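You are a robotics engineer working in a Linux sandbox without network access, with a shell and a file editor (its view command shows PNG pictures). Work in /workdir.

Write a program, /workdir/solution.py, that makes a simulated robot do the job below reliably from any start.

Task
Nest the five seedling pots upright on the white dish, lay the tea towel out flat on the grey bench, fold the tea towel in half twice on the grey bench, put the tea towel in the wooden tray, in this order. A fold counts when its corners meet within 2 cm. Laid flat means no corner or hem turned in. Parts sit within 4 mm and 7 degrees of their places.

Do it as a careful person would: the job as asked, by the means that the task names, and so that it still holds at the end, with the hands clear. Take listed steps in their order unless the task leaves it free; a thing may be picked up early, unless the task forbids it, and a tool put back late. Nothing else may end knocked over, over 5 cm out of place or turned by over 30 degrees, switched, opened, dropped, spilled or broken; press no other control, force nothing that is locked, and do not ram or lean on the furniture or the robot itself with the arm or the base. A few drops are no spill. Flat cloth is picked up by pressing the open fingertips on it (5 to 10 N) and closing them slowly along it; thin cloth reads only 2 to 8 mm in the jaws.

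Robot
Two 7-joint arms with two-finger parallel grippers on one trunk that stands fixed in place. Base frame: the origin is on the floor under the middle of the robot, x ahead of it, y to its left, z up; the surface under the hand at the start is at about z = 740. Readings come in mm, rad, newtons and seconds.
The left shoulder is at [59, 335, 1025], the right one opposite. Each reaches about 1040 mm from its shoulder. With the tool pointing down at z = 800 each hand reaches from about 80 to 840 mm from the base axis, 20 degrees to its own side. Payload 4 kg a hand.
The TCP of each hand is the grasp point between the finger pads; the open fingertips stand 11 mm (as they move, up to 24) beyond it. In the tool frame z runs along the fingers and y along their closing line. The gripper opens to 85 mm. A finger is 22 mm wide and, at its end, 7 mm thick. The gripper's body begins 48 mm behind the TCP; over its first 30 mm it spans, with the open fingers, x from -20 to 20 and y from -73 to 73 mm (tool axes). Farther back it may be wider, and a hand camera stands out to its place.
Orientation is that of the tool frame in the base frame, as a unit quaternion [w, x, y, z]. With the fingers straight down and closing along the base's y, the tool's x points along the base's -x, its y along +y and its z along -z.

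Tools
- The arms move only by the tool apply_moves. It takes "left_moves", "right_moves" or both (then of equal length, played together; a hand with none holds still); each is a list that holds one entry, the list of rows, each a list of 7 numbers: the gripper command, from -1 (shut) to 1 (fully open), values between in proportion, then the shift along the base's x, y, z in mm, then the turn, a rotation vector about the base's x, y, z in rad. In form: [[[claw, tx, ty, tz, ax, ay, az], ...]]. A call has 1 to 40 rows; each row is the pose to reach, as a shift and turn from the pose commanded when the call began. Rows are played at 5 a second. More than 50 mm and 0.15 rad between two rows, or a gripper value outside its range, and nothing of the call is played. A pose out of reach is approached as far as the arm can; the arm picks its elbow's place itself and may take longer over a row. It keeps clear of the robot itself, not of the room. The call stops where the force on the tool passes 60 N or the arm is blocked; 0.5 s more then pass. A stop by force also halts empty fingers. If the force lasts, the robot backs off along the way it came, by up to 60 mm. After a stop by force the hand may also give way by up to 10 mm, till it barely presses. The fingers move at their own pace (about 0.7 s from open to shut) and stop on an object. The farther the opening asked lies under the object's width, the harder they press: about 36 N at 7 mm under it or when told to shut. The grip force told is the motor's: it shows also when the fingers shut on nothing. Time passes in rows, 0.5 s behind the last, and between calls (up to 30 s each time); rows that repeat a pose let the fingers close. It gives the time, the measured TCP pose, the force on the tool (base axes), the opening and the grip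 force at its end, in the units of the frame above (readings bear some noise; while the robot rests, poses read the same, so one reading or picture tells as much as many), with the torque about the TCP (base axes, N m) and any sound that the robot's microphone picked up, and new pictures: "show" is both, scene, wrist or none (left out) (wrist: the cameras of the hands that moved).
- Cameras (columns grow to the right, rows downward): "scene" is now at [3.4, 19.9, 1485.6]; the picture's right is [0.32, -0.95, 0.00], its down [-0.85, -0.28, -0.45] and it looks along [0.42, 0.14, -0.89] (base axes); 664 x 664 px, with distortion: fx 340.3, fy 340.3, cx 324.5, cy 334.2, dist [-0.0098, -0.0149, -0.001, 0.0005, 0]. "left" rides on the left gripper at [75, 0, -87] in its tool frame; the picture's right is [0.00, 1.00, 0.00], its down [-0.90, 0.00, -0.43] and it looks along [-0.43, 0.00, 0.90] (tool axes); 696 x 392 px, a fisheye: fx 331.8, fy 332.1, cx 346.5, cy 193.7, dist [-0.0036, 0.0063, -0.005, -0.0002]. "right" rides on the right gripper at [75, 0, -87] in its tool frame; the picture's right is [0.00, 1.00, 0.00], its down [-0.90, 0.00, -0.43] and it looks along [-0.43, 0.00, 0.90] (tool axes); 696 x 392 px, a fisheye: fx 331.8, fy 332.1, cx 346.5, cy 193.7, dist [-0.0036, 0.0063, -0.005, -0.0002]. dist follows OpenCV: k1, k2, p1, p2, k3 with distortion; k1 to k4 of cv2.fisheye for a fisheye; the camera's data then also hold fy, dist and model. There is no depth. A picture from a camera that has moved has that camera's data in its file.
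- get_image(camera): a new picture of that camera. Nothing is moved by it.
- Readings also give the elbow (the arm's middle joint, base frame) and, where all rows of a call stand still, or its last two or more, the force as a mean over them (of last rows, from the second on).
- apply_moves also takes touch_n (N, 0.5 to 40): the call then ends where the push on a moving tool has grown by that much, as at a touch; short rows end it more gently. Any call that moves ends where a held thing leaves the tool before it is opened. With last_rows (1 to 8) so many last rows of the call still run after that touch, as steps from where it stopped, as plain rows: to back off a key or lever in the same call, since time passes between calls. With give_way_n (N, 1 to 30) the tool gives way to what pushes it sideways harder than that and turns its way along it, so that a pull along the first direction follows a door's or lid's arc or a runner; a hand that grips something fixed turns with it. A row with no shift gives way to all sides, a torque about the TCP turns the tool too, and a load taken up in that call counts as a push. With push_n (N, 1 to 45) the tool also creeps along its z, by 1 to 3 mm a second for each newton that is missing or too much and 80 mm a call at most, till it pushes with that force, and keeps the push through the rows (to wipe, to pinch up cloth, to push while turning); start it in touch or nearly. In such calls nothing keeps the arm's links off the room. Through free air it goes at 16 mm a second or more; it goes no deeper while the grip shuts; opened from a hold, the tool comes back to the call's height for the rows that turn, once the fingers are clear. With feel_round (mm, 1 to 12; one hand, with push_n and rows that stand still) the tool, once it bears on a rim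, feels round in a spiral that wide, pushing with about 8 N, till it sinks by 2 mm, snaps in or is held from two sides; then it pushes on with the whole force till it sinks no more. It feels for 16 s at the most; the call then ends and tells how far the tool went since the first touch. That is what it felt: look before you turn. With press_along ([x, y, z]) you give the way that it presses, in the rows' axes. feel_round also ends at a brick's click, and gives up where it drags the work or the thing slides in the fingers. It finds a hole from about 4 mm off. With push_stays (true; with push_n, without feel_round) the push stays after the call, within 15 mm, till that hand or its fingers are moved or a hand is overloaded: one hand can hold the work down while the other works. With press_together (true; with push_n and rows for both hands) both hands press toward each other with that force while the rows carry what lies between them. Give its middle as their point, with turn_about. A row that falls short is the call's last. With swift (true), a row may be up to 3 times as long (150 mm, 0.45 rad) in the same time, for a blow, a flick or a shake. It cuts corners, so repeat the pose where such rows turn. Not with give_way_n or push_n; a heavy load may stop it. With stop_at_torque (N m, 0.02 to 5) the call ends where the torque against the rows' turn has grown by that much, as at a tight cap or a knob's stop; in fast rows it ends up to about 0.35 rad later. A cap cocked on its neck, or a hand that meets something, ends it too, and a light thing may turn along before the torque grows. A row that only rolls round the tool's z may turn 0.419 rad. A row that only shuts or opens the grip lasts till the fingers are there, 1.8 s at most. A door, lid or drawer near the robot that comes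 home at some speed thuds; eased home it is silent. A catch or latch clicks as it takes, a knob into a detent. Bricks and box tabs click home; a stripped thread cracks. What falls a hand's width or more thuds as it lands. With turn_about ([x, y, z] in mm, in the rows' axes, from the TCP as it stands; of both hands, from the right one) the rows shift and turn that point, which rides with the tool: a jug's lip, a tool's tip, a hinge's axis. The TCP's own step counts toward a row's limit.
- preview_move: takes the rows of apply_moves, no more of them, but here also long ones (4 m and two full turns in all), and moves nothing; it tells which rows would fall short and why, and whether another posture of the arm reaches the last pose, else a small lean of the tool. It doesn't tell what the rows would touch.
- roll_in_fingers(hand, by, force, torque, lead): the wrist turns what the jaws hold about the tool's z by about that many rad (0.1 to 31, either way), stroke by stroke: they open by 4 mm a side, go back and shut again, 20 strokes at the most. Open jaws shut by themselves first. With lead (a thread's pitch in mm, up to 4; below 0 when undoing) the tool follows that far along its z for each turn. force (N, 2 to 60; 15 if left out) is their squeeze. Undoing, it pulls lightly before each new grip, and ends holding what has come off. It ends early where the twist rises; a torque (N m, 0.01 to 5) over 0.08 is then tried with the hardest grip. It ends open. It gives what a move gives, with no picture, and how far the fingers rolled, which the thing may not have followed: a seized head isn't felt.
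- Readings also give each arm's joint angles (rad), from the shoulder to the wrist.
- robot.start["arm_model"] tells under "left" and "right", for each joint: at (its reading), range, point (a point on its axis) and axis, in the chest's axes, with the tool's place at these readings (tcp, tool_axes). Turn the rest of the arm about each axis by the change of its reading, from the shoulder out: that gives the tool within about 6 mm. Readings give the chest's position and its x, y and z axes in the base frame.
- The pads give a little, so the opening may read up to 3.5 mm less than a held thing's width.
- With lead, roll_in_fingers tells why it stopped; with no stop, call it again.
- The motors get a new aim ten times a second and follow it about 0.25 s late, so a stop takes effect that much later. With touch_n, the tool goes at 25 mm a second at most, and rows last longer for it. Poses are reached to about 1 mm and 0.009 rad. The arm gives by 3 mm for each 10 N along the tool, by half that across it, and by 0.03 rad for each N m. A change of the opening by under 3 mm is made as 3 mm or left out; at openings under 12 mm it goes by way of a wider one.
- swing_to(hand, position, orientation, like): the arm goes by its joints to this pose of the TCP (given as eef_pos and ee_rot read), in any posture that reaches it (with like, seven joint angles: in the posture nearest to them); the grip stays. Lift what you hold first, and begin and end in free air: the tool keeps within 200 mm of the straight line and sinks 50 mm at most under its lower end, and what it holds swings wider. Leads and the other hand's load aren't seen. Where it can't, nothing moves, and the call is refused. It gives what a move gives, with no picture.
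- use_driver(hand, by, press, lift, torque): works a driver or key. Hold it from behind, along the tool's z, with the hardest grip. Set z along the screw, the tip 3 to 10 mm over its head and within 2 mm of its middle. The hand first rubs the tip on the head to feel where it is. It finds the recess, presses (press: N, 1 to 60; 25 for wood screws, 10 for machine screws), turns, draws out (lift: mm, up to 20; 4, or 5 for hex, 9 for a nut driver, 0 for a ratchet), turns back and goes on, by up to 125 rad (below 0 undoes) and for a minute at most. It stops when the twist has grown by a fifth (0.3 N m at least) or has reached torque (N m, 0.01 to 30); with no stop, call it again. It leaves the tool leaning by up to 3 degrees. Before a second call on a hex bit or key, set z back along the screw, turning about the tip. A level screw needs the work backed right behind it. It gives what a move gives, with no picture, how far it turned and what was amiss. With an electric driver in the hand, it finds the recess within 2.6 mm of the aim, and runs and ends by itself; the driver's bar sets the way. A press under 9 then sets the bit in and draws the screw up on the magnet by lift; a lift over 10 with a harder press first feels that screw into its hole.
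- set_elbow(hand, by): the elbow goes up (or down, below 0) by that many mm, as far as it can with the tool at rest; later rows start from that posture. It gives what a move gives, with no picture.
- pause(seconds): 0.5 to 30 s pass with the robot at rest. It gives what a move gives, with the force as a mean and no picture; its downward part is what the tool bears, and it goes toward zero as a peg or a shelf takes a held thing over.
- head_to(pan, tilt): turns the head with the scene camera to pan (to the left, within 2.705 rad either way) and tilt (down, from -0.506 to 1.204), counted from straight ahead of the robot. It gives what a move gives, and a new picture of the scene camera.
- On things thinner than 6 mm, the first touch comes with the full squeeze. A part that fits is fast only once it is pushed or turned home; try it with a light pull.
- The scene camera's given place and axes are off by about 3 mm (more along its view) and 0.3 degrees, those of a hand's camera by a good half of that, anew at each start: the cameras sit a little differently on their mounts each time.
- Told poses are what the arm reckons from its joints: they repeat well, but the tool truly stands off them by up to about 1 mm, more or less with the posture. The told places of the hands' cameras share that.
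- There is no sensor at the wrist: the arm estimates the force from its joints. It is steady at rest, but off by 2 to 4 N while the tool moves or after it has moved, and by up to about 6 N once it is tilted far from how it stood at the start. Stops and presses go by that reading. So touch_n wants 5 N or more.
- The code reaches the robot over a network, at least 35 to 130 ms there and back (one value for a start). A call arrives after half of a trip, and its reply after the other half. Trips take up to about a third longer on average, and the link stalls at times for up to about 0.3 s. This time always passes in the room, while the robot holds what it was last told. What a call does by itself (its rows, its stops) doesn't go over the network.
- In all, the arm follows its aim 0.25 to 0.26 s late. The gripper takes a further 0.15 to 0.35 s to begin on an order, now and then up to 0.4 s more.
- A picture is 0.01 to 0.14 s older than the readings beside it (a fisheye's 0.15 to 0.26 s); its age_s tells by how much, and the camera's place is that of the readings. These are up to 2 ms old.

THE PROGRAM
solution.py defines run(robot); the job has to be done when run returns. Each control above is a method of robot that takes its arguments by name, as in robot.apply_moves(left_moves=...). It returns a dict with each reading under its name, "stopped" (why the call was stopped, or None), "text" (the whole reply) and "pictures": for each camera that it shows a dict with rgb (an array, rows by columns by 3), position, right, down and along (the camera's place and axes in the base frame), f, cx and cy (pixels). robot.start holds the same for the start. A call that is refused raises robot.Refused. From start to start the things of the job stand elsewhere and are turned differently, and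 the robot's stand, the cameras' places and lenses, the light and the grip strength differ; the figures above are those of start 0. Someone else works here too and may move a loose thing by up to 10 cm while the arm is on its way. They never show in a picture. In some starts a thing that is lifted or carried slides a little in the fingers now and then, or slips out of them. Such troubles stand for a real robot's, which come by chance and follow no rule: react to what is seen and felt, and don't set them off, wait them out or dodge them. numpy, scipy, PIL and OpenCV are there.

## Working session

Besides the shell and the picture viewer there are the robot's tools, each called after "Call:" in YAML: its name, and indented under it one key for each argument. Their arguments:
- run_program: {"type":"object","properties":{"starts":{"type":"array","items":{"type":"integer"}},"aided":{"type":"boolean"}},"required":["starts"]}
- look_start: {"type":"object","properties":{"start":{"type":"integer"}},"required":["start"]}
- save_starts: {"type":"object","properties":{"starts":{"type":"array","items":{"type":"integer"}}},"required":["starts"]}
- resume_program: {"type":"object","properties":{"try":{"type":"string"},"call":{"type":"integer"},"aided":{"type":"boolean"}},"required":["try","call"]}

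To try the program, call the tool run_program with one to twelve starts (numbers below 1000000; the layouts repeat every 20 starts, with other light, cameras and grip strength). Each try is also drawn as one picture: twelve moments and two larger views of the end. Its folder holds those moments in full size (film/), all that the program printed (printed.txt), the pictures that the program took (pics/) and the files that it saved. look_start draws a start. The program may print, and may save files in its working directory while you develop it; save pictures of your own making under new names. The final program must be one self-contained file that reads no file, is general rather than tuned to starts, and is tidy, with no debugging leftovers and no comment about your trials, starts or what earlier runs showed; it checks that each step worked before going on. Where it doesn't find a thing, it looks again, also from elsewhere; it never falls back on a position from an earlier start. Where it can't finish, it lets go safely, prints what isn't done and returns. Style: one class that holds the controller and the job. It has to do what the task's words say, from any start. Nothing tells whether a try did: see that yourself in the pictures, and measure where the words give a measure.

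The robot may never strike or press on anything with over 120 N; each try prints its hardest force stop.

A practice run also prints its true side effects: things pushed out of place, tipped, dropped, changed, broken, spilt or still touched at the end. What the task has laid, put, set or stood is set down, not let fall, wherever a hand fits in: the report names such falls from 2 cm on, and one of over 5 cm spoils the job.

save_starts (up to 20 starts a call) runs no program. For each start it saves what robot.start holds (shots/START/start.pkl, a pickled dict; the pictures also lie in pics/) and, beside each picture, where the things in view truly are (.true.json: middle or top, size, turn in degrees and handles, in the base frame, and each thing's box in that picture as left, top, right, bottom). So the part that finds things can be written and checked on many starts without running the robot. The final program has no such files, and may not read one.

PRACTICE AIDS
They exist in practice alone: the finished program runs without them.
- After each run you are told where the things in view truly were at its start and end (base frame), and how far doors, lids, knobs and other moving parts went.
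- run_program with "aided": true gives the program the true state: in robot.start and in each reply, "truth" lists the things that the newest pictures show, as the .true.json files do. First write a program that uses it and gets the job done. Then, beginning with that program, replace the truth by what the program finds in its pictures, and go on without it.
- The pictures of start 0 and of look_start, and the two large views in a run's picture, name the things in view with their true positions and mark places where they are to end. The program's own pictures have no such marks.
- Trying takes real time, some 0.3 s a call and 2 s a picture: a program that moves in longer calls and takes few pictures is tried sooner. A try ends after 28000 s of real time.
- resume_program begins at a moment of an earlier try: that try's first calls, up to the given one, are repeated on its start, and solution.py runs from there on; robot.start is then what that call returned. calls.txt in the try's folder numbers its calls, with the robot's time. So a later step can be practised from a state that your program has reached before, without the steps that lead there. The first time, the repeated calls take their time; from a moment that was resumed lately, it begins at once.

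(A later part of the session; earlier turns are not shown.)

Call:
run_program:
  starts: [120,121,122,123,124,128,129,130,132,133,134,137]
  aided: true

```text
start 120: the program ran to its end; ended at 755 s after 404 calls; force stops 0; side effects: none; picture: runs/026_start120/film.png
truly, at the start (base frame, mm): white dish middle [507.0, 508.0, 746.0], turned -81.0 degrees; seedling pot middle [267.0, 610.0, 768.0], turned -66.0 degrees; seedling pot middle [284.0, 511.0, 768.0], turned -86.0 degrees; seedling pot middle [355.0, 600.0, 768.0], turned -85.0 degrees; seedling pot middle [400.0, 497.0, 768.0], turned -69.0 degrees; seedling pot middle [490.0, 595.0, 768.0], turned -90.0 degrees; tea towel middle [448.0, 157.0, 766.0], its own corners [[466.0, 305.0, 741.0], [388.0, 157.0, 743.0], [527.0, 68.0, 741.0], [435.0, 153.0, 816.0]], 20% lying open; grey bench top [580.0, 180.0, 740.0], turned 90.0 degrees; linen tray top [392.0, -193.0, 746.0], turned -81.0 degrees; wooden tray middle [392.0, -193.0, 755.0], turned -81.0 degrees
truly, at the end (base frame, mm): white dish middle [507.0, 508.0, 746.0], turned -81.0 degrees; seedling pot middle [267.0, 610.0, 768.0], turned -66.0 degrees; seedling pot middle [298.0, 534.0, 768.0], turned -59.0 degrees; seedling pot middle [355.0, 600.0, 768.0], turned -85.0 degrees; seedling pot middle [400.0, 497.0, 768.0], turned -69.0 degrees; seedling pot middle [490.0, 595.0, 768.0], turned -90.0 degrees; tea towel middle [465.0, 184.0, 769.0], its own corners [[472.0, 195.0, 742.0], [498.0, 167.0, 741.0], [496.0, 270.0, 751.0], [463.0, 206.0, 757.0]], 15% lying open; linen tray top [392.0, -193.0, 746.0], turned -81.0 degrees
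Starting the towel again: the towel does not lie flat
Starting the towel again: bad second fold
Starting the towel again: the towel does not hang open
   job.work()
    ~~~~~~~~^^
  File "solution.py", line 1079, in work
    self.handle_towel()
    ~~~~~~~~~~~~~~~~~^^
  File "solution.py", line 1072, in handle_towel
    self.let_go()
    ~~~~~~~~~~~^^
  File "solution.py", line 1208, in let_go
    raise RuntimeError("enough")
RuntimeError: enough

start 121: the program ran to its end; ended at 989 s after 532 calls; force stops 0; side effects: none; picture: runs/026_start121/film.png
truly, at the start (base frame, mm): white dish middle [506.0, 419.0, 746.0], turned -80.0 degrees; seedling pot middle [268.0, 535.0, 768.0], turned -103.0 degrees; seedling pot middle [279.0, 438.0, 768.0], turned -97.0 degrees; seedling pot middle [386.0, 573.0, 768.0], turned -80.0 degrees; seedling pot middle [390.0, 477.0, 768.0], turned -77.0 degrees; seedling pot middle [491.0, 543.0, 768.0], turned -118.0 degrees; tea towel middle [448.0, 107.0, 766.0], its own corners [[466.0, 255.0, 741.0], [388.0, 107.0, 743.0], [527.0, 18.0, 741.0], [435.0, 103.0, 816.0]], 20% lying open; grey bench top [580.0, 130.0, 740.0], turned 90.0 degrees; linen tray top [488.0, -188.0, 746.0], turned -71.0 degrees; wooden tray middle [488.0, -188.0, 755.0], turned -71.0 degrees
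truly, at the end (base frame, mm): white dish middle [506.0, 419.0, 746.0], turned -80.0 degrees; seedling pot middle [268.0, 535.0, 768.0], turned -103.0 degrees; seedling pot middle [309.0, 482.0, 764.0], turned -74.0 degrees; seedling pot middle [386.0, 573.0, 768.0], turned -80.0 degrees; seedling pot middle [390.0, 477.0, 768.0], turned -77.0 degrees; seedling pot middle [491.0, 543.0, 768.0], turned -118.0 degrees; tea towel middle [440.0, 175.0, 741.0], its own corners [[194.0, 1.0, 746.0], [687.0, 13.0, 760.0], [688.0, 346.0, 741.0], [191.0, 347.0, 741.0]], 100% lying open; grey bench top [580.0, 130.0, 740.0], turned 90.0 degrees; linen tray top [489.0, -190.0, 746.0], turned -70.0 degrees
Starting the towel again: the towel slipped out
Starting the towel again: the towel does not hang open
Starting the towel again: the towel does not lie flat
   job.work()
    ~~~~~~~~^^
  File "solution.py", line 1079, in work
    self.handle_towel()
    ~~~~~~~~~~~~~~~~~^^
  File "solution.py", line 1072, in handle_towel
    self.let_go()
    ~~~~~~~~~~~^^
  File "solution.py", line 1208, in let_go
    raise RuntimeError("enough")
RuntimeError: enough

start 122: the program ran to its end; ended at 783 s after 428 calls; force stops 0; side effects: none; picture: runs/026_start122/film.png
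truly, at the start (base frame, mm): white dish middle [516.0, 462.0, 746.0], turned -72.0 degrees; seedling pot middle [278.0, 589.0, 768.0], turned -87.0 degrees; seedling pot middle [291.0, 503.0, 768.0], turned -110.0 degrees; seedling pot middle [407.0, 607.0, 768.0], turned -84.0 degrees; seedling pot middle [382.0, 470.0, 768.0], turned -76.0 degrees; seedling pot middle [490.0, 595.0, 768.0], turned -90.0 degrees; tea towel middle [448.0, 157.0, 766.0], its own corners [[466.0, 305.0, 741.0], [388.0, 156.0, 743.0], [527.0, 67.0, 741.0], [435.0, 152.0, 816.0]], 20% lying open; grey bench top [580.0, 180.0, 740.0], turned 90.0 degrees; linen tray top [477.0, -170.0, 746.0], turned -72.0 degrees; wooden tray middle [477.0, -170.0, 755.0], turned -72.0 degrees
truly, at the end (base frame, mm): white dish middle [516.0, 462.0, 746.0], turned -72.0 degrees; seedling pot middle [278.0, 589.0, 768.0], turned -87.0 degrees; seedling pot middle [315.0, 521.0, 768.0], turned -101.0 degrees; seedling pot middle [407.0, 607.0, 768.0], turned -84.0 degrees; seedling pot middle [382.0, 470.0, 768.0], turned -76.0 degrees; seedling pot middle [490.0, 595.0, 768.0], turned -90.0 degrees; tea towel middle [483.0, 239.0, 768.0], its own corners [[475.0, 207.0, 756.0], [455.0, 193.0, 741.0], [596.0, 213.0, 747.0], [371.0, 204.0, 741.0]], 15% lying open; grey bench top [580.0, 180.0, 740.0], turned 90.0 degrees; linen tray top [477.0, -170.0, 746.0], turned -72.0 degrees
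Starting the towel again: bad second fold
Starting the towel again: the towel does not hang open
Starting the towel again: the towel does not hang open
   job.work()
    ~~~~~~~~^^
  File "solution.py", line 1079, in work
    self.handle_towel()
    ~~~~~~~~~~~~~~~~~^^
  File "solution.py", line 1072, in handle_towel
    self.let_go()
    ~~~~~~~~~~~^^
  File "solution.py", line 1208, in let_go
    raise RuntimeError("enough")
RuntimeError: enough

start 123: the program ran to its end; ended at 991 s after 491 calls; force stops 0; side effects: none; picture: runs/026_start123/film.png
truly, at the start (base frame, mm): white dish middle [514.0, 488.0, 746.0], turned -100.0 degrees; seedling pot middle [300.0, 631.0, 768.0], turned -81.0 degrees; seedling pot middle [278.0, 513.0, 768.0], turned -97.0 degrees; seedling pot middle [401.0, 613.0, 768.0], turned -110.0 degrees; seedling pot middle [380.0, 501.0, 768.0], turned -79.0 degrees; seedling pot middle [483.0, 583.0, 768.0], turned -88.0 degrees; tea towel middle [448.0, 157.0, 766.0], its own corners [[466.0, 305.0, 741.0], [388.0, 156.0, 743.0], [527.0, 67.0, 741.0], [435.0, 152.0, 816.0]], 20% lying open; grey bench top [580.0, 180.0, 740.0], turned 90.0 degrees; linen tray top [470.0, -206.0, 746.0], turned -68.0 degrees; wooden tray middle [470.0, -206.0, 755.0], turned -68.0 degrees
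truly, at the end (base frame, mm): white dish middle [514.0, 488.0, 746.0], turned -100.0 degrees; seedling pot middle [300.0, 631.0, 768.0], turned -81.0 degrees; seedling pot middle [289.0, 532.0, 768.0], turned -72.0 degrees; seedling pot middle [401.0, 613.0, 768.0], turned -110.0 degrees; seedling pot middle [380.0, 501.0, 768.0], turned -79.0 degrees; seedling pot middle [483.0, 583.0, 768.0], turned -88.0 degrees; tea towel middle [475.0, -193.0, 751.0], its own corners [[552.0, -64.0, 753.0], [550.0, -64.0, 747.0], [523.0, -74.0, 754.0], [546.0, -79.0, 752.0]], 26% lying open; grey bench top [580.0, 180.0, 740.0], turned 90.0 degrees; linen tray top [470.0, -206.0, 746.0], turned -68.0 degrees; wooden tray middle [470.0, -206.0, 755.0], turned -68.0 degrees
Starting the towel again: no corner of the towel sticks out
Starting the towel again: bad first fold
Starting the towel again: done
   job.work()
    ~~~~~~~~^^
  File "solution.py", line 1079, in work
    self.handle_towel()
    ~~~~~~~~~~~~~~~~~^^
  File "solution.py", line 1072, in handle_towel
    self.let_go()
    ~~~~~~~~~~~^^
  File "solution.py", line 1208, in let_go
    raise RuntimeError("enough")
RuntimeError: enough

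start 124: the program ran to its end; ended at 931 s after 486 calls; force stops 0; side effects: none; picture: runs/026_start124/film.png
truly, at the start (base frame, mm): white dish middle [510.0, 474.0, 746.0], turned -116.0 degrees; seedling pot middle [275.0, 618.0, 768.0], turned -79.0 degrees; seedling pot middle [282.0, 508.0, 768.0], turned -96.0 degrees; seedling pot middle [380.0, 598.0, 768.0], turned -64.0 degrees; seedling pot middle [407.0, 502.0, 768.0], turned -88.0 degrees; seedling pot middle [480.0, 590.0, 768.0], turned -127.0 degrees; tea towel middle [448.0, 157.0, 766.0], its own corners [[466.0, 305.0, 741.0], [388.0, 156.0, 743.0], [527.0, 67.0, 741.0], [435.0, 152.0, 816.0]], 20% lying open; grey bench top [580.0, 180.0, 740.0], turned 90.0 degrees; linen tray top [413.0, -221.0, 746.0], turned -112.0 degrees; wooden tray middle [413.0, -221.0, 755.0], turned -112.0 degrees
truly, at the end (base frame, mm): white dish middle [510.0, 474.0, 746.0], turned -116.0 degrees; seedling pot middle [275.0, 618.0, 768.0], turned -79.0 degrees; seedling pot middle [296.0, 531.0, 768.0], turned -73.0 degrees; seedling pot middle [380.0, 598.0, 768.0], turned -64.0 degrees; seedling pot middle [407.0, 502.0, 768.0], turned -88.0 degrees; seedling pot middle [480.0, 590.0, 768.0], turned -127.0 degrees; tea towel middle [471.0, -215.0, 757.0], its own corners [[589.0, -169.0, 777.0], [586.0, -180.0, 772.0], [565.0, -207.0, 801.0], [576.0, -200.0, 788.0]], 21% lying open; grey bench top [580.0, 180.0, 740.0], turned 90.0 degrees; linen tray top [417.0, -210.0, 746.0], turned -110.0 degrees; wooden tray middle [417.0, -210.0, 755.0], turned -110.0 degrees
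Starting the towel again: done
Starting the towel again: the towel slipped out
Starting the towel again: the towel slipped out
   job.work()
    ~~~~~~~~^^
  File "solution.py", line 1079, in work
    self.handle_towel()
    ~~~~~~~~~~~~~~~~~^^
  File "solution.py", line 1072, in handle_towel
    self.let_go()
    ~~~~~~~~~~~^^
  File "solution.py", line 1208, in let_go
    raise RuntimeError("enough")
RuntimeError: enough

start 128: the program ran to its end; ended at 786 s after 374 calls; force stops 0; side effects: none; picture: runs/026_start128/film.png
truly, at the start (base frame, mm): white dish middle [498.0, 548.0, 746.0], turned -69.0 degrees; seedling pot middle [262.0, 690.0, 768.0], turned -88.0 degrees; seedling pot middle [289.0, 597.0, 768.0], turned -92.0 degrees; seedling pot middle [373.0, 691.0, 768.0], turned -118.0 degrees; seedling pot middle [387.0, 593.0, 768.0], turned -86.0 degrees; seedling pot middle [487.0, 679.0, 768.0], turned -88.0 degrees; tea towel middle [448.0, 257.0, 766.0], its own corners [[466.0, 405.0, 741.0], [388.0, 257.0, 743.0], [527.0, 168.0, 741.0], [435.0, 253.0, 816.0]], 20% lying open; grey bench top [580.0, 280.0, 740.0], turned 90.0 degrees; linen tray top [422.0, -31.0, 746.0], turned -75.0 degrees; wooden tray middle [422.0, -31.0, 755.0], turned -75.0 degrees
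truly, at the end (base frame, mm): white dish middle [498.0, 548.0, 746.0], turned -69.0 degrees; seedling pot middle [262.0, 690.0, 768.0], turned -88.0 degrees; seedling pot middle [289.0, 597.0, 768.0], turned -92.0 degrees; seedling pot middle [373.0, 691.0, 768.0], turned -118.0 degrees; seedling pot middle [387.0, 593.0, 768.0], turned -86.0 degrees; seedling pot middle [487.0, 679.0, 768.0], turned -88.0 degrees; tea towel middle [459.0, 348.0, 744.0], its own corners [[740.0, 245.0, 741.0], [252.0, 163.0, 741.0], [210.0, 475.0, 741.0], [578.0, 526.0, 748.0]], 80% lying open; grey bench top [580.0, 280.0, 740.0], turned 90.0 degrees; linen tray top [423.0, -33.0, 746.0], turned -75.0 degrees
Starting the towel again: done
Starting the towel again: the towel does not lie flat
   job.work()
    ~~~~~~~~^^
  File "solution.py", line 1079, in work
    self.handle_towel()
    ~~~~~~~~~~~~~~~~~^^
  File "solution.py", line 1072, in handle_towel
    self.let_go()
    ~~~~~~~~~~~^^
  File "solution.py", line 1208, in let_go
    raise RuntimeError("enough")
RuntimeError: enough

start 129: the program ran to its end; ended at 853 s after 438 calls; force stops 0; side effects: none; picture: runs/026_start129/film.png
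truly, at the start (base frame, mm): white dish middle [508.0, 472.0, 746.0], turned -96.0 degrees; seedling pot middle [273.0, 582.0, 768.0], turned -109.0 degrees; seedling pot middle [290.0, 500.0, 768.0], turned -90.0 degrees; seedling pot middle [376.0, 601.0, 768.0], turned -86.0 degrees; seedling pot middle [377.0, 475.0, 768.0], turned -80.0 degrees; seedling pot middle [480.0, 598.0, 768.0], turned -95.0 degrees; tea towel middle [448.0, 157.0, 766.0], its own corners [[466.0, 305.0, 741.0], [388.0, 156.0, 743.0], [527.0, 67.0, 741.0], [435.0, 152.0, 816.0]], 20% lying open; grey bench top [580.0, 180.0, 740.0], turned 90.0 degrees; linen tray top [414.0, -227.0, 746.0], turned -103.0 degrees; wooden tray middle [414.0, -227.0, 755.0], turned -103.0 degrees
truly, at the end (base frame, mm): white dish middle [508.0, 472.0, 746.0], turned -96.0 degrees; seedling pot middle [273.0, 582.0, 768.0], turned -109.0 degrees; seedling pot middle [332.0, 526.0, 768.0], turned -90.0 degrees; seedling pot middle [376.0, 601.0, 768.0], turned -86.0 degrees; seedling pot middle [377.0, 475.0, 768.0], turned -80.0 degrees; seedling pot middle [480.0, 598.0, 768.0], turned -95.0 degrees; tea towel middle [428.0, -176.0, 763.0], its own corners [[544.0, -150.0, 766.0], [546.0, -152.0, 758.0], [532.0, -129.0, 767.0], [530.0, -146.0, 760.0]], 16% lying open; grey bench top [580.0, 180.0, 740.0], turned 90.0 degrees; linen tray top [414.0, -236.0, 746.0], turned -101.0 degrees; wooden tray middle [414.0, -236.0, 755.0], turned -101.0 degrees
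Starting the towel again: done
Starting the towel again: done
   job.work()
    ~~~~~~~~^^
  File "solution.py", line 1079, in work
    self.handle_towel()
    ~~~~~~~~~~~~~~~~~^^
  File "solution.py", line 1072, in handle_towel
    self.let_go()
    ~~~~~~~~~~~^^
  File "solution.py", line 1208, in let_go
    raise RuntimeError("enough")
RuntimeError: enough

start 130: the program ran to its end; ended at 710 s after 386 calls; force stops 0; side effects: none; picture: runs/026_start130/film.png
truly, at the start (base frame, mm): white dish middle [512.0, 497.0, 746.0], turned -107.0 degrees; seedling pot middle [298.0, 580.0, 768.0], turned -74.0 degrees; seedling pot middle [281.0, 494.0, 768.0], turned -89.0 degrees; seedling pot middle [401.0, 599.0, 768.0], turned -96.0 degrees; seedling pot middle [391.0, 511.0, 768.0], turned -80.0 degrees; seedling pot middle [490.0, 595.0, 768.0], turned -90.0 degrees; tea towel middle [448.0, 157.0, 766.0], its own corners [[466.0, 305.0, 741.0], [388.0, 156.0, 743.0], [527.0, 67.0, 741.0], [435.0, 152.0, 816.0]], 20% lying open; grey bench top [580.0, 180.0, 740.0], turned 90.0 degrees; linen tray top [406.0, -212.0, 746.0], turned -87.0 degrees; wooden tray middle [406.0, -212.0, 755.0], turned -87.0 degrees
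truly, at the end (base frame, mm): white dish middle [512.0, 497.0, 746.0], turned -107.0 degrees; seedling pot middle [298.0, 580.0, 768.0], turned -74.0 degrees; seedling pot middle [307.0, 522.0, 764.0], turned -63.0 degrees; seedling pot middle [401.0, 599.0, 768.0], turned -96.0 degrees; seedling pot middle [391.0, 511.0, 768.0], turned -80.0 degrees; seedling pot middle [490.0, 595.0, 768.0], turned -90.0 degrees; tea towel middle [449.0, 194.0, 764.0], its own corners [[537.0, 285.0, 747.0], [376.0, 183.0, 762.0], [381.0, 163.0, 790.0], [500.0, 144.0, 741.0]], 14% lying open; grey bench top [580.0, 180.0, 740.0], turned 90.0 degrees; linen tray top [406.0, -215.0, 746.0], turned -86.0 degrees; wooden tray middle [406.0, -215.0, 755.0], turned -86.0 degrees
Starting the towel again: done
Starting the towel again: the towel slipped out
Starting the towel again: the towel slipped out
Starting the towel again: a pose is out of reach
   job.work()
    ~~~~~~~~^^
  File "solution.py", line 1079, in work
    self.handle_towel()
    ~~~~~~~~~~~~~~~~~^^
  File "solution.py", line 1072, in handle_towel
    self.let_go()
    ~~~~~~~~~~~^^
  File "solution.py", line 1208, in let_go
    raise RuntimeError("enough")
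RuntimeError: enough

start 132: the program ran to its end; ended at 936 s after 448 calls; force stops 0; side effects: none; picture: runs/026_start132/film.png
truly, at the start (base frame, mm): white dish middle [508.0, 472.0, 746.0], turned -90.0 degrees; seedling pot middle [308.0, 633.0, 768.0], turned -78.0 degrees; seedling pot middle [280.0, 522.0, 768.0], turned -65.0 degrees; seedling pot middle [401.0, 580.0, 768.0], turned -93.0 degrees; seedling pot middle [405.0, 486.0, 768.0], turned -83.0 degrees; seedling pot middle [492.0, 583.0, 768.0], turned -102.0 degrees; tea towel middle [448.0, 157.0, 766.0], its own corners [[466.0, 305.0, 741.0], [388.0, 157.0, 743.0], [527.0, 68.0, 741.0], [435.0, 153.0, 816.0]], 20% lying open; grey bench top [580.0, 180.0, 740.0], turned 90.0 degrees; linen tray top [489.0, -127.0, 746.0], turned -79.0 degrees; wooden tray middle [489.0, -127.0, 755.0], turned -79.0 degrees
truly, at the end (base frame, mm): white dish middle [508.0, 472.0, 746.0], turned -90.0 degrees; seedling pot middle [308.0, 633.0, 768.0], turned -78.0 degrees; seedling pot middle [284.0, 537.0, 768.0], turned -49.0 degrees; seedling pot middle [401.0, 580.0, 768.0], turned -93.0 degrees; seedling pot middle [405.0, 486.0, 768.0], turned -83.0 degrees; seedling pot middle [492.0, 583.0, 768.0], turned -102.0 degrees; tea towel middle [424.0, 164.0, 748.0], its own corners [[473.0, 292.0, 741.0], [546.0, 256.0, 741.0], [561.0, 238.0, 741.0], [422.0, 130.0, 741.0]], 30% lying open; grey bench top [580.0, 180.0, 740.0], turned 90.0 degrees; linen tray top [489.0, -127.0, 746.0], turned -79.0 degrees
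Starting the towel again: bad second fold
Starting the towel again: the towel slipped out
Starting the towel again: bad second fold
   job.work()
    ~~~~~~~~^^
  File "solution.py", line 1079, in work
    self.handle_towel()
    ~~~~~~~~~~~~~~~~~^^
  File "solution.py", line 1072, in handle_towel
    self.let_go()
    ~~~~~~~~~~~^^
  File "solution.py", line 1208, in let_go
    raise RuntimeError("enough")
RuntimeError: enough

start 133: the program ran to its end; ended at 840 s after 446 calls; force stops 0; side effects: none; picture: runs/026_start133/film.png
truly, at the start (base frame, mm): white dish middle [506.0, 463.0, 746.0], turned -71.0 degrees; seedling pot middle [268.0, 621.0, 768.0], turned -99.0 degrees; seedling pot middle [285.0, 520.0, 768.0], turned -97.0 degrees; seedling pot middle [380.0, 618.0, 768.0], turned -111.0 degrees; seedling pot middle [387.0, 501.0, 768.0], turned -69.0 degrees; seedling pot middle [483.0, 596.0, 768.0], turned -84.0 degrees; tea towel middle [448.0, 157.0, 766.0], its own corners [[466.0, 305.0, 741.0], [388.0, 157.0, 743.0], [527.0, 68.0, 741.0], [435.0, 153.0, 816.0]], 20% lying open; grey bench top [580.0, 180.0, 740.0], turned 90.0 degrees; linen tray top [454.0, -137.0, 746.0], turned -74.0 degrees; wooden tray middle [454.0, -137.0, 755.0], turned -74.0 degrees
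truly, at the end (base frame, mm): white dish middle [506.0, 463.0, 746.0], turned -71.0 degrees; seedling pot middle [268.0, 621.0, 768.0], turned -99.0 degrees; seedling pot middle [291.0, 530.0, 768.0], turned -80.0 degrees; seedling pot middle [380.0, 618.0, 768.0], turned -111.0 degrees; seedling pot middle [387.0, 501.0, 768.0], turned -69.0 degrees; seedling pot middle [483.0, 596.0, 768.0], turned -84.0 degrees; tea towel middle [566.0, 226.0, 764.0], its own corners [[747.0, 141.0, 746.0], [553.0, 218.0, 743.0], [540.0, 238.0, 741.0], [624.0, 204.0, 741.0]], 17% lying open; grey bench top [580.0, 180.0, 740.0], turned 90.0 degrees; linen tray top [454.0, -140.0, 746.0], turned -73.0 degrees
Starting the towel again: the towel slipped out
Starting the towel again: done
Starting the towel again: a pose is out of reach
   job.work()
    ~~~~~~~~^^
  File "solution.py", line 1079, in work
    self.handle_towel()
    ~~~~~~~~~~~~~~~~~^^
  File "solution.py", line 1072, in handle_towel
    self.let_go()
    ~~~~~~~~~~~^^
  File "solution.py", line 1208, in let_go
    raise RuntimeError("enough")
RuntimeError: enough

start 134: the program ran to its end; ended at 680 s after 341 calls; force stops 0; side effects: none; picture: runs/026_start134/film.png
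truly, at the start (base frame, mm): white dish middle [504.0, 430.0, 746.0], turned -94.0 degrees; seedling pot middle [267.0, 541.0, 768.0], turned -120.0 degrees; seedling pot middle [291.0, 450.0, 768.0], turned -83.0 degrees; seedling pot middle [394.0, 567.0, 768.0], turned -93.0 degrees; seedling pot middle [405.0, 480.0, 768.0], turned -63.0 degrees; seedling pot middle [490.0, 545.0, 768.0], turned -90.0 degrees; tea towel middle [448.0, 107.0, 766.0], its own corners [[466.0, 255.0, 741.0], [388.0, 107.0, 743.0], [527.0, 18.0, 741.0], [435.0, 103.0, 816.0]], 20% lying open; grey bench top [580.0, 130.0, 740.0], turned 90.0 degrees; linen tray top [415.0, -196.0, 746.0], turned -116.0 degrees; wooden tray middle [415.0, -196.0, 755.0], turned -116.0 degrees
truly, at the end (base frame, mm): white dish middle [504.0, 430.0, 746.0], turned -94.0 degrees; seedling pot middle [267.0, 541.0, 768.0], turned -120.0 degrees; seedling pot middle [344.0, 458.0, 768.0], turned -92.0 degrees; seedling pot middle [394.0, 567.0, 768.0], turned -93.0 degrees; seedling pot middle [405.0, 481.0, 768.0], turned -63.0 degrees; seedling pot middle [490.0, 545.0, 768.0], turned -90.0 degrees; tea towel middle [438.0, -164.0, 755.0], its own corners [[559.0, -143.0, 750.0], [552.0, -140.0, 754.0], [563.0, -145.0, 747.0], [557.0, -142.0, 748.0]], 21% lying open; grey bench top [580.0, 130.0, 740.0], turned 90.0 degrees; linen tray top [415.0, -196.0, 746.0], turned -116.0 degrees
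Starting the towel again: the towel does not lie flat
Starting the towel again: done
   job.work()
    ~~~~~~~~^^
  File "solution.py", line 1079, in work
    self.handle_towel()
    ~~~~~~~~~~~~~~~~~^^
  File "solution.py", line 1072, in handle_towel
    self.let_go()
    ~~~~~~~~~~~^^
  File "solution.py", line 1208, in let_go
    raise RuntimeError("enough")
RuntimeError: enough

start 137: the program ran to its end; ended at 738 s after 369 calls; force stops 0; side effects: none; picture: runs/026_start137/film.png
truly, at the start (base frame, mm): white dish middle [510.0, 482.0, 746.0], turned -95.0 degrees; seedling pot middle [271.0, 582.0, 768.0], turned -69.0 degrees; seedling pot middle [290.0, 492.0, 768.0], turned -88.0 degrees; seedling pot middle [398.0, 606.0, 768.0], turned -83.0 degrees; seedling pot middle [413.0, 498.0, 768.0], turned -93.0 degrees; seedling pot middle [491.0, 592.0, 768.0], turned -74.0 degrees; tea towel middle [448.0, 157.0, 766.0], its own corners [[466.0, 305.0, 741.0], [388.0, 157.0, 743.0], [527.0, 68.0, 741.0], [435.0, 153.0, 816.0]], 20% lying open; grey bench top [580.0, 180.0, 740.0], turned 90.0 degrees; linen tray top [408.0, -139.0, 746.0], turned -92.0 degrees; wooden tray middle [408.0, -139.0, 755.0], turned -92.0 degrees
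truly, at the end (base frame, mm): white dish middle [510.0, 482.0, 746.0], turned -95.0 degrees; seedling pot middle [271.0, 582.0, 768.0], turned -69.0 degrees; seedling pot middle [314.0, 511.0, 764.0], turned -72.0 degrees; seedling pot middle [398.0, 606.0, 768.0], turned -83.0 degrees; seedling pot middle [413.0, 498.0, 768.0], turned -93.0 degrees; seedling pot middle [491.0, 592.0, 768.0], turned -74.0 degrees; tea towel middle [413.0, 130.0, 745.0], its own corners [[504.0, 249.0, 742.0], [531.0, 206.0, 741.0], [534.0, 207.0, 747.0], [533.0, 214.0, 744.0]], 27% lying open; grey bench top [580.0, 180.0, 740.0], turned 90.0 degrees; linen tray top [408.0, -139.0, 746.0], turned -92.0 degrees
Starting the towel again: the towel slipped out
Starting the towel again: bad second fold
   job.work()
    ~~~~~~~~^^
  File "solution.py", line 1079, in work
    self.handle_towel()
    ~~~~~~~~~~~~~~~~~^^
  File "solution.py", line 1072, in handle_towel
    self.let_go()
    ~~~~~~~~~~~^^
  File "solution.py", line 1208, in let_go
    raise RuntimeError("enough")
RuntimeError: enough
```

```bash
cd /workdir; for d in runs/026_*; do echo "#### $d"; grep -E "^(RES|  pressed|  stroked|  half|  swept|== let_go|SHUT2|CHECK False)" $d/log.txt | cut -c1-200; done
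```

```text
#### runs/026_start120
== let_go <run_path>.Trouble: the towel does not lie flat
RES1 True (2.0+5.0j, -1.0+3.0j) top (535.0+59.0j, 533.0+403.0j) pinch off 2.00
SHUT2 80 6.7 4.5 moved (7.0-47.0j, 3.0-35.0j, 3.0+37.0j, 2.0+37.0j)
RES2 spread 64.8 (-25.0+57.0j, -22.0+61.0j, -23.0+54.0j) z [751 759 744 741] top moved 0.0+0.0j
== let_go <run_path>.Trouble: bad second fold
== let_go <run_path>.Trouble: the towel does not hang open
#### runs/026_start121
RES1 True (1.0-5.0j, -5.0-21.0j) top (535.0+18.0j, 528.0+349.0j) pinch off 5.22
SHUT2 80 4.4 4.1 moved (5.0-42.0j, 5.0-41.0j, 1.0+34.0j, 1.0+36.0j)
CHECK False the towel's top layer is out of shape quality 0.62 end 450.5+152.6j
CHECK False the corners of the second fold do not meet quality 0.62 end 450.5+152.6j left (44.5, 25.5) right (-40.5, -7.50)
RES2 spread 35.4 (-0.0+13.0j, 30.0+19.0j, 33.0+13.0j) z [746 745 747 741] top moved 0.0+0.0j
  pressed spread 35.4 (-0.0+13.0j, 30.0+19.0j, 33.0+13.0j) z [746 745 747 741] top moved 0.0+0.0j
  stroked spread 35.4 (-3.0+12.0j, 25.0+24.0j, 29.0+20.0j) z [746 745 747 741] top moved -23.0+40.0j
CHECK False the towel's top layer is out of shape quality 0.61 end 463.2+206.8j
CHECK False the corners of the second fold do not meet quality 0.61 end 463.2+206.8j left (44.5, 15.5) right (-29.5, -14.5)
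RES2 iron spread 35.4 (-3.0+12.0j, 25.0+24.0j, 29.0+20.0j) z [746 745 747 741] top moved 0.0+0.0j
== let_go <run_path>.Trouble: the towel slipped out
== let_go <run_path>.Trouble: the towel does not hang open
== let_go <run_path>.Trouble: the towel does not lie flat
#### runs/026_start122
RES1 True (2.0-7.0j, -1.0-5.0j) top (537.0+52.0j, 532.0+401.0j) pinch off 1.00
SHUT2 80 4.5 4.5 moved (2.0-40.0j, 2.0-40.0j, 1.0+36.0j, 0.0+38.0j)
CHECK False the towel's top layer is out of shape quality 0.41 end 481.7+180.4j
CHECK False the corners of the second fold do not meet quality 0.41 end 481.7+180.4j left (45.5, 45.5) right (-45.0, -18.5)
RES2 spread 72.7 (-20.0+27.0j, 45.0+6.0j, 48.0+2.0j) z [745 745 747 741] top moved 0.0+0.0j
== let_go <run_path>.Trouble: bad second fold
== let_go <run_path>.Trouble: the towel does not hang open
== let_go <run_path>.Trouble: the towel does not hang open
#### runs/026_start123
== let_go <run_path>.Trouble: no corner of the towel sticks out
CHECK False the corners of the first fold do not meet quality 1.00 end 527.2+63.5j first 527.5+60.0j reach ((11.5, 23.5), (-5.50, -3.50))
RES1 False (6.0-44.0j, 70.0-33.0j) top (536.0+61.0j, 529.0+408.0j) pinch off -10.2
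== let_go <run_path>.Trouble: bad first fold
RES1 True (1.0+4.0j, 2.0+3.0j) top (534.0+58.0j, 535.0+405.0j) pinch off -0.25
SHUT2 80 6.4 4.9 moved (5.0-35.0j, 5.0-35.0j, 2.0+35.0j, 2.0+36.0j)
RES2 spread 12.5 (-2.0-0.0j, -2.0+8.0j, 1.0-4.0j) z [751 746 744 741] top moved 0.0+0.0j
  pressed spread 12.5 (-2.0-1.0j, -2.0+7.0j, 1.0-5.0j) z [750 745 743 741] top moved -0.0+2.0j
  stroked spread 12.2 (-3.0-2.0j, -4.0+6.0j, 1.0-5.0j) z [750 745 743 741] top moved -20.0+40.0j
RES2 iron spread 11.4 (-3.0-2.0j, -4.0+6.0j, 1.0-4.0j) z [751 745 743 741] top moved 0.0+0.0j
CHECK False the corners of the second fold do not meet quality 0.78 end 515.7-93.3j left (10.5, 8.50) right (3.50, 0.50)
RES3 spread 28.5 (-6.0+13.0j, 4.0+28.0j, 2.0+28.0j) z [758 752 753 747] top moved 0.0+0.0j
  pressed spread 29.1 (-6.0+14.0j, 4.0+29.0j, 3.0+29.0j) z [759 752 753 747] top moved <-90.0
  stroked spread 27.3 (-5.0+14.0j, 6.0+27.0j, 4.0+26.0j) z [761 752 753 747] top moved -2.0+4.0j
CHECK False the corners of the second fold do not meet quality 0.80 end 509.7-87.9j left (9.50, 6.50) right (4.50, 1.50)
RES3 iron spread 27.5 (-6.0+14.0j, 5.0+27.0j, 4.0+26.0j) z [761 752 753 747] top moved 0.0+0.0j
  half 11 spread 27.7 (-6.0+14.0j, 4.0+27.0j, 3.0+27.0j) z [761 752 753 747] top moved -1.0+5.0j
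  swept 11 spread 30.7 (19.0-13.0j, 31.0-1.0j, 29.0-1.0j) z [754 753 754 747] top moved -27.0+34.0j
RES3 sweep spread 30.7 (19.0-13.0j, 31.0-1.0j, 29.0-1.0j) z [754 752 753 747] top moved 0.0+0.0j
== let_go <run_path>.Trouble: done
#### runs/026_start124
RES1 False (3.0+2.0j, 2.0+0.0j) top (537.0+60.0j, 535.0+406.0j) pinch off 0.00
SHUT2 80 4.8 4.4 moved (3.0-35.0j, 4.0-35.0j, 2.0+36.0j, 1.0+36.0j)
RES2 spread 9.22 (-2.0+4.0j, -1.0+6.0j, -1.0-3.0j) z [750 748 746 741] top moved 0.0+0.0j
  pressed spread 9.22 (-3.0+2.0j, -2.0+5.0j, -2.0-5.0j) z [749 748 746 741] top moved 1.0+1.0j
  stroked spread 9.06 (-2.0+0.0j, -2.0+3.0j, -0.0-6.0j) z [748 747 745 741] top moved -11.0+32.0j
RES2 iron spread 9.00 (-1.0+1.0j, -2.0+3.0j, 0.0-6.0j) z [748 747 745 741] top moved 0.0+0.0j
RES3 spread 30.1 (-1.0-2.0j, -2.0-1.0j, -11.0+27.0j) z [755 754 751 747] top moved 0.0+0.0j
  pressed spread 29.0 (-1.0-2.0j, -2.0-1.0j, -11.0+26.0j) z [754 753 751 747] top moved 1.0+1.0j
  stroked spread 3.16 (-2.0+0.0j, -3.0-1.0j, -3.0-0.0j) z [753 751 749 747] top moved -14.0+29.0j
RES3 iron spread 3.16 (-2.0-1.0j, -3.0-0.0j, -3.0-0.0j) z [752 751 749 747] top moved 0.0+0.0j
  half 8 spread 3.16 (-2.0+0.0j, -3.0-0.0j, -2.0+0.0j) z [756 753 750 747] top moved -4.0-1.0j
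  swept 8 spread 5.39 (-3.0-1.0j, -5.0-2.0j, -5.0+0.0j) z [756 753 750 754] top moved -20.0+15.0j
CHECK False the towel's top layer is out of shape quality 0.57 end 480.2-73.7j
CHECK False the corners of the second fold do not meet quality 0.57 end 480.2-73.7j left (-45.0, -6.50) right (-45.0, -6.50)
RES3 sweep spread 8.60 (-2.0-1.0j, -3.0-2.0j, -8.0+2.0j) z [760 756 753 759] top moved 0.0+0.0j
== let_go <run_path>.Trouble: done
== let_go <run_path>.Trouble: the towel slipped out
RES1 True (1.0+2.0j, -3.0+1.0j) top (535.0+59.0j, 531.0+405.0j) pinch off 0.25
SHUT2 80 4.4 4.1 moved (2.0-35.0j, 2.0-33.0j, -2.0+26.0j, -2.0+36.0j)
CHECK False the corners of the second fold do not meet quality 0.92 end 585.1+107.8j left (5.50, 9.50) right (0.50, 4.50)
RES2 spread 20.1 (-1.0+4.0j, 3.0+11.0j, 5.0-9.0j) z [753 748 745 745] top moved 0.0+0.0j
  half 8 spread 20.1 (-1.0+4.0j, 1.0+11.0j, 7.0-8.0j) z [753 747 744 744] top moved -22.0+44.0j
  swept 8 spread 19.7 (-2.0+3.0j, -2.0+11.0j, 9.0-5.0j) z [751 746 742 744] top moved -63.0+103.0j
RES2 sweep spread 18.8 (-2.0+3.0j, -2.0+10.0j, 9.0-5.0j) z [752 746 742 744] top moved 0.0+0.0j
== let_go <run_path>.Trouble: the towel slipped out
#### runs/026_start128
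RES1 True (1.0-7.0j, 2.0-6.0j) top (536.0+132.0j, 536.0+480.0j) pinch off -1.10
SHUT2 80 4.4 4.1 moved (7.0-42.0j, 7.0-38.0j, 0.0+30.0j, 1.0+35.0j)
RES2 spread 24.0 (4.0+24.0j, 8.0+22.0j, 11.0+19.0j) z [747 745 744 741] top moved 0.0+0.0j
  pressed spread 24.0 (4.0+24.0j, 8.0+21.0j, 11.0+18.0j) z [747 745 744 741] top moved <90.0
  stroked spread 22.8 (-2.0+23.0j, 2.0+22.0j, 7.0+20.0j) z [747 745 745 741] top moved -19.0+49.0j
RES2 iron spread 23.8 (-2.0+24.0j, 2.0+22.0j, 7.0+20.0j) z [747 745 744 741] top moved 0.0+0.0j
RES3 spread 16.1 (-4.0+16.0j, 2.0+15.0j, 5.0+14.0j) z [752 751 750 747] top moved 0.0+0.0j
  pressed spread 16.1 (-4.0+16.0j, 1.0+14.0j, 5.0+13.0j) z [752 751 750 747] top moved <90.0
  stroked spread 10.0 (-0.0+6.0j, 5.0+6.0j, 8.0+6.0j) z [762 750 749 747] top moved -23.0+35.0j
RES3 iron spread 9.22 (-1.0+5.0j, 4.0+5.0j, 8.0+5.0j) z [761 750 749 747] top moved 0.0+0.0j
  half 11 spread 9.43 (-1.0+7.0j, 4.0+6.0j, 7.0+6.0j) z [763 750 749 747] top moved 1.0-1.0j
  swept 11 spread 18.7 (11.0-6.0j, 18.0+0.0j, 19.0+0.0j) z [761 750 748 747] top moved -15.0+5.0j
CHECK False the towel's top layer is out of shape quality 0.60 end 417.7+116.6j
CHECK False the corners of the second fold do not meet quality 0.60 end 417.7+116.6j left (-0.50, -13.5) right (-3.50, -13.5)
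RES3 sweep spread 15.7 (9.0-1.0j, 13.0+4.0j, 15.0+3.0j) z [764 751 748 747] top moved 0.0+0.0j
== let_go <run_path>.Trouble: done
== let_go <run_path>.Trouble: the towel does not lie flat
#### runs/026_start129
RES1 True (3.0-6.0j, 2.0-7.0j) top (535.0+54.0j, 535.0+399.0j) pinch off -0.75
SHUT2 80 6.4 5.6 moved (7.0-41.0j, 7.0-37.0j, -2.0+31.0j, -3.0+33.0j)
RES2 spread 14.0 (-3.0+14.0j, -1.0+8.0j, 3.0+8.0j) z [751 749 749 741] top moved 0.0+0.0j
  pressed spread 13.0 (-3.0+13.0j, -1.0+7.0j, 3.0+7.0j) z [750 749 748 741] top moved <90.0
  stroked spread 13.6 (-6.0+12.0j, -3.0+7.0j, 2.0+7.0j) z [750 749 748 741] top moved -23.0+47.0j
RES2 iron spread 13.6 (-6.0+12.0j, -3.0+7.0j, 2.0+7.0j) z [750 749 748 741] top moved 0.0+0.0j
RES3 spread 18.6 (-2.0+18.0j, 1.0+14.0j, 7.0+17.0j) z [756 755 755 747] top moved 0.0+0.0j
  pressed spread 18.6 (-1.0+18.0j, 2.0+15.0j, 7.0+17.0j) z [755 755 755 747] top moved 0.0+0.0j
  stroked spread 14.8 (3.0+10.0j, 5.0+8.0j, 11.0+10.0j) z [754 755 755 747] top moved -21.0+28.0j
RES3 iron spread 13.9 (2.0+10.0j, 4.0+8.0j, 10.0+9.0j) z [754 755 754 747] top moved 0.0+0.0j
  half 8 spread 15.7 (4.0+10.0j, 6.0+10.0j, 12.0+10.0j) z [760 754 753 747] top moved -3.0-1.0j
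  swept 8 spread 25.2 (9.0-16.0j, 12.0-17.0j, 18.0-17.0j) z [776 761 761 756] top moved -13.0+28.0j
CHECK False the towel's top layer is out of shape quality -0.07 end 524.9-130.9j
CHECK False the corners of the second fold do not meet quality -0.07 end 524.9-130.9j left (-2.50, 4.50) right (5.50, -45.0)
RES3 sweep spread 21.3 (8.0-11.0j, 11.0-12.0j, 17.0-13.0j) z [778 761 761 755] top moved 0.0+0.0j
== let_go <run_path>.Trouble: done
RES1 True (5.0+0.0j, 23.0+9.0j) top (536.0+59.0j, 534.0+401.0j) pinch off 2.25
SHUT2 80 6.8 6.8 moved (4.0-35.0j, 6.0-38.0j, 1.0+36.0j, 0.0+37.0j)
RES2 spread 21.5 (-20.0+7.0j, -6.0+15.0j, -6.0+11.0j) z [752 754 743 741] top moved 0.0+0.0j
  half 8 spread 21.4 (-21.0+1.0j, -10.0+13.0j, -8.0+10.0j) z [752 754 743 741] top moved -29.0+64.0j
  swept 8 spread 22.1 (-22.0-5.0j, -14.0+9.0j, -12.0+6.0j) z [752 754 743 741] top moved -70.0+118.0j
RES2 sweep spread 22.1 (-22.0-5.0j, -14.0+9.0j, -12.0+6.0j) z [752 754 743 741] top moved 0.0+0.0j
RES3 spread 26.3 (-20.0+10.0j, 5.0+14.0j, 7.0+12.0j) z [758 760 750 747] top moved 0.0+0.0j
  half 8 spread 21.0 (-16.0+7.0j, 4.0+10.0j, 5.0+10.0j) z [761 761 750 747] top moved -12.0+37.0j
  swept 8 spread 18.4 (-10.0+5.0j, 7.0+4.0j, 8.0+5.0j) z [764 760 751 748] top moved -16.0+43.0j
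CHECK False the towel's top layer is out of shape quality 0.52 end 496.5-104.4j
CHECK False the corners of the second fold do not meet quality 0.52 end 496.5-104.4j left (-3.50, -24.5) right (-13.5, -27.5)
RES3 sweep spread 18.4 (-10.0+5.0j, 7.0+4.0j, 8.0+5.0j) z [764 760 750 748] top moved 0.0+0.0j
  pressed spread 19.4 (-10.0+5.0j, 7.0+4.0j, 9.0+5.0j) z [764 759 750 747] top moved 0.0+0.0j
  stroked spread 23.3 (-1.0-17.0j, 13.0-18.0j, 14.0-18.0j) z [764 758 763 756] top moved -17.0+22.0j
CHECK False the towel's top layer is out of shape quality 0.34 end 484.9-86.0j
CHECK False the corners of the second fold do not meet quality 0.34 end 484.9-86.0j left (-2.50, -35.5) right (-21.5, -37.5)
RES3 iron spread 26.9 (2.0-17.0j, 16.0-18.0j, 19.0-19.0j) z [767 760 766 758] top moved 0.0+0.0j
== let_go <run_path>.Trouble: done
#### runs/026_start130
RES1 False (1.0+3.0j, 5.0+4.0j) top (537.0+57.0j, 535.0+403.0j) pinch off 5.25
SHUT2 80 4.3 4.0 moved (-1.0-28.0j, -2.0-23.0j, -2.0+30.0j, 0.0+37.0j)
CHECK False the corners of the second fold do not meet quality 0.97 end 504.5+144.6j left (4.50, 17.5) right (4.50, 5.50)
RES2 spread 26.1 (-16.0+19.0j, -12.0+18.0j, -3.0-4.0j) z [749 745 741 741] top moved 0.0+0.0j
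  pressed spread 26.1 (-16.0+19.0j, -12.0+18.0j, -3.0-4.0j) z [749 746 741 741] top moved 0.0+0.0j
  stroked spread 26.9 (-19.0+16.0j, -14.0+17.0j, -2.0-5.0j) z [748 746 741 741] top moved -20.0+35.0j
CHECK False the corners of the second fold do not meet quality 0.97 end 484.3+180.2j left (3.50, 16.5) right (5.50, 4.50)
RES2 iron spread 26.9 (-19.0+16.0j, -15.0+16.0j, -2.0-5.0j) z [749 746 741 741] top moved 0.0+0.0j
CHECK False the corners of the second fold do not meet quality 0.95 end 515.1-128.6j left (-5.50, 15.5) right (7.50, 0.50)
RES3 spread 40.6 (-25.0+32.0j, -23.0+33.0j, -10.0+16.0j) z [752 753 747 747] top moved 0.0+0.0j
  pressed spread 41.2 (-26.0+32.0j, -24.0+33.0j, -11.0+16.0j) z [753 753 747 747] top moved <-0.0
  stroked spread 26.2 (-24.0+9.0j, -22.0+10.0j, -13.0+10.0j) z [760 754 747 747] top moved -19.0+38.0j
RES3 iron spread 26.6 (-24.0+10.0j, -22.0+11.0j, -13.0+11.0j) z [760 754 747 747] top moved 0.0+0.0j
  half 8 spread 26.2 (-24.0+9.0j, -22.0+10.0j, -13.0+10.0j) z [760 754 747 747] top moved <90.0
  swept 8 spread 16.3 (-16.0+4.0j, -13.0+5.0j, -4.0+4.0j) z [747 753 747 747] top moved -10.0+7.0j
RES3 sweep spread 22.1 (-22.0+3.0j, -19.0+4.0j, -10.0+4.0j) z [756 753 747 747] top moved 0.0+0.0j
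== let_go <run_path>.Trouble: done
== let_go <run_path>.Trouble: the towel slipped out
== let_go <run_path>.Trouble: the towel slipped out
== let_go <run_path>.Trouble: a pose is out of reach
#### runs/026_start132
RES1 False (<180.0, 2.0-3.0j) top (533.0+57.0j, 534.0+402.0j) pinch off -1.25
SHUT2 80 4.4 4.4 moved (6.0-39.0j, 7.0-39.0j, 1.0+35.0j, 2.0+36.0j)
RES2 spread 28.6 (-14.0+25.0j, -7.0+15.0j, -8.0+12.0j) z [751 749 742 741] top moved 0.0+0.0j
  pressed spread 28.6 (-14.0+25.0j, -7.0+15.0j, -8.0+11.0j) z [750 748 742 741] top moved <90.0
  stroked spread 28.3 (-18.0+21.0j, -11.0+12.0j, -10.0+9.0j) z [750 748 742 741] top moved -19.0+43.0j
RES2 iron spread 29.0 (-18.0+22.0j, -11.0+14.0j, -10.0+10.0j) z [750 748 742 741] top moved 0.0+0.0j
CHECK False the corners of the second fold do not meet quality 0.84 end 604.5-38.3j left (14.5, 34.5) right (-7.50, -14.5)
RES3 spread 60.2 (-37.0+48.0j, -24.0+31.0j, -21.0+30.0j) z [752 757 748 747] top moved 0.0+0.0j
== let_go <run_path>.Trouble: bad second fold
== let_go <run_path>.Trouble: the towel slipped out
RES1 True (-1.0-12.0j, 3.0-7.0j) top (530.0+51.0j, 533.0+396.0j) pinch off -0.75
SHUT2 80 12.7 3.6 moved (-1.0-32.0j, -4.0-23.0j, -3.0+21.0j, -1.0+30.0j)
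CHECK False the corners of the second fold do not meet quality 0.86 end 506.8+246.1j left (5.50, 45.5) right (1.50, 2.50)
RES2 spread 176.8 (-68.0+45.0j, -139.0-110.0j, 13.0-20.0j) z [741 741 741 741] top moved 0.0+0.0j
== let_go <run_path>.Trouble: bad second fold
#### runs/026_start133
== let_go <run_path>.Trouble: the towel slipped out
RES1 True (1.0-11.0j, 1.0-8.0j) top (535.0+56.0j, 534.0+401.0j) pinch off -2.75
SHUT2 80 4.0 5.6 moved (6.0-41.0j, 5.0-36.0j, -1.0+30.0j, 0.0+34.0j)
RES2 spread 15.6 (3.0+12.0j, -8.0+14.0j, -2.0+14.0j) z [759 752 749 743] top moved 0.0+0.0j
  half 8 spread 15.6 (2.0+12.0j, -9.0+13.0j, -3.0+13.0j) z [760 753 749 743] top moved -13.0+33.0j
  swept 8 spread 15.7 (-2.0+12.0j, -13.0+9.0j, -7.0+10.0j) z [760 753 749 743] top moved -41.0+88.0j
RES2 sweep spread 15.2 (-2.0+11.0j, -13.0+8.0j, -7.0+9.0j) z [760 753 749 743] top moved 0.0+0.0j
CHECK False the corners of the second fold do not meet quality 0.78 end 501.9-35.4j left (-11.5, 9.50) right (-2.50, -2.50)
RES3 spread 32.4 (-2.0+17.0j, -19.0+26.0j, -10.0+31.0j) z [762 753 758 749] top moved 0.0+0.0j
  half 8 spread 7.81 (3.0+6.0j, -4.0+6.0j, 2.0+7.0j) z [767 758 755 749] top moved -23.0+33.0j
  swept 8 spread 29.5 (20.0-19.0j, 16.0-18.0j, 23.0-19.0j) z [772 770 751 747] top moved -45.0+58.0j
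CHECK False the towel's top layer is out of shape quality 0.25 end 447.8-81.1j
RES3 sweep spread 33.1 (23.0-23.0j, 16.0-19.0j, 24.0-19.0j) z [770 765 751 747] top moved 0.0+0.0j
  pressed spread 33.1 (23.0-23.0j, 16.0-19.0j, 24.0-19.0j) z [770 765 751 747] top moved 0.0+0.0j
  stroked spread 42.5 (28.0-30.0j, 24.0-30.0j, 30.0-30.0j) z [769 770 750 747] top moved -7.0+10.0j
CHECK False the towel's top layer is out of shape quality 0.24 end 439.8-76.8j
CHECK False the corners of the second fold do not meet quality 0.24 end 439.8-76.8j left (33.5, 45.5) right (-45.0, -45.0)
RES3 iron spread 42.2 (29.0-31.0j, 24.0-30.0j, 30.0-29.0j) z [769 770 750 747] top moved 0.0+0.0j
== let_go <run_path>.Trouble: done
== let_go <run_path>.Trouble: a pose is out of reach
#### runs/026_start134
== let_go <run_path>.Trouble: the towel does not lie flat
RES1 True (1.0-7.0j, 2.0-8.0j) top (535.0+27.0j, 534.0+374.0j) pinch off 1.23
SHUT2 80 4.0 4.0 moved (1.0-38.0j, 2.0-33.0j, -3.0+31.0j, -3.0+34.0j)
RES2 spread 17.0 (2.0+15.0j, -6.0+16.0j, -1.0+10.0j) z [751 747 744 741] top moved 0.0+0.0j
  pressed spread 17.0 (2.0+15.0j, -6.0+16.0j, -1.0+10.0j) z [751 748 744 741] top moved 0.0+0.0j
  stroked spread 16.8 (-1.0+15.0j, -9.0+14.0j, -4.0+9.0j) z [750 747 744 741] top moved -26.0+54.0j
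RES2 iron spread 16.8 (-1.0+15.0j, -9.0+14.0j, -4.0+9.0j) z [751 747 744 741] top moved 0.0+0.0j
RES3 spread 11.3 (7.0-1.0j, 6.0-3.0j, 11.0-4.0j) z [754 754 752 747] top moved 0.0+0.0j
  pressed spread 10.6 (7.0-0.0j, 4.0-2.0j, 10.0-3.0j) z [754 754 752 747] top moved -3.0+5.0j
  stroked spread 9.85 (7.0-0.0j, 5.0+0.0j, 10.0+0.0j) z [754 753 751 747] top moved -24.0+43.0j
RES3 iron spread 9.85 (7.0-0.0j, 5.0+0.0j, 10.0+0.0j) z [753 752 750 747] top moved 0.0+0.0j
  half 8 spread 9.85 (6.0+1.0j, 5.0+0.0j, 10.0+0.0j) z [753 752 750 747] top moved 0.0+0.0j
  swept 8 spread 12.5 (8.0-2.0j, 6.0-1.0j, 13.0-1.0j) z [752 750 748 747] top moved -3.0+1.0j
CHECK False the towel's top layer is out of shape quality 0.48 end 467.7-81.8j
CHECK False the corners of the second fold do not meet quality 0.48 end 467.7-81.8j left (-45.0, -7.50) right (-32.5, -4.50)
RES3 sweep spread 12.1 (8.0+0.0j, 5.0+0.0j, 12.0+0.0j) z [754 750 748 747] top moved 0.0+0.0j
== let_go <run_path>.Trouble: done
#### runs/026_start137
RES1 True (1.0-6.0j, 1.0-6.0j) top (537.0+53.0j, 533.0+401.0j) pinch off 1.00
SHUT2 80 4.3 5.1 moved (10.0-42.0j, 11.0-42.0j, 1.0+35.0j, 1.0+37.0j)
CHECK False the towel's top layer is out of shape quality 0.59 end 469.4+192.5j
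CHECK False the corners of the second fold do not meet quality 0.59 end 469.4+192.5j left (45.5, 26.5) right (-45.0, -11.5)
RES2 spread 38.3 (-3.0+11.0j, 33.0+10.0j, 35.0+7.0j) z [747 744 749 741] top moved 0.0+0.0j
  half 8 spread 39.3 (-6.0+9.0j, 30.0+17.0j, 33.0+15.0j) z [747 744 748 741] top moved -29.0+42.0j
  swept 8 spread 39.4 (-8.0+8.0j, 23.0+26.0j, 28.0+25.0j) z [747 744 748 741] top moved -70.0+85.0j
CHECK False the towel's top layer is out of shape quality -0.16 end 461.6+157.8j
RES2 sweep spread 39.4 (-9.0+8.0j, 22.0+25.0j, 27.0+25.0j) z [747 744 748 741] top moved 0.0+0.0j
== let_go <run_path>.Trouble: the towel slipped out
RES1 True (3.0+3.0j, -3.0+2.0j) top (536.0+58.0j, 530.0+404.0j) pinch off 0.75
SHUT2 80 5.9 5.1 moved (3.0-32.0j, 2.0-29.0j, -6.0+24.0j, -1.0+40.0j)
CHECK False the corners of the second fold do not meet quality 0.87 end 491.5+207.5j left (12.5, 40.5) right (-8.50, 3.50)
RES2 spread 51.6 (-1.0+7.0j, -31.0+41.0j, -3.0-1.0j) z [747 744 742 741] top moved 0.0+0.0j
== let_go <run_path>.Trouble: bad second fold
```

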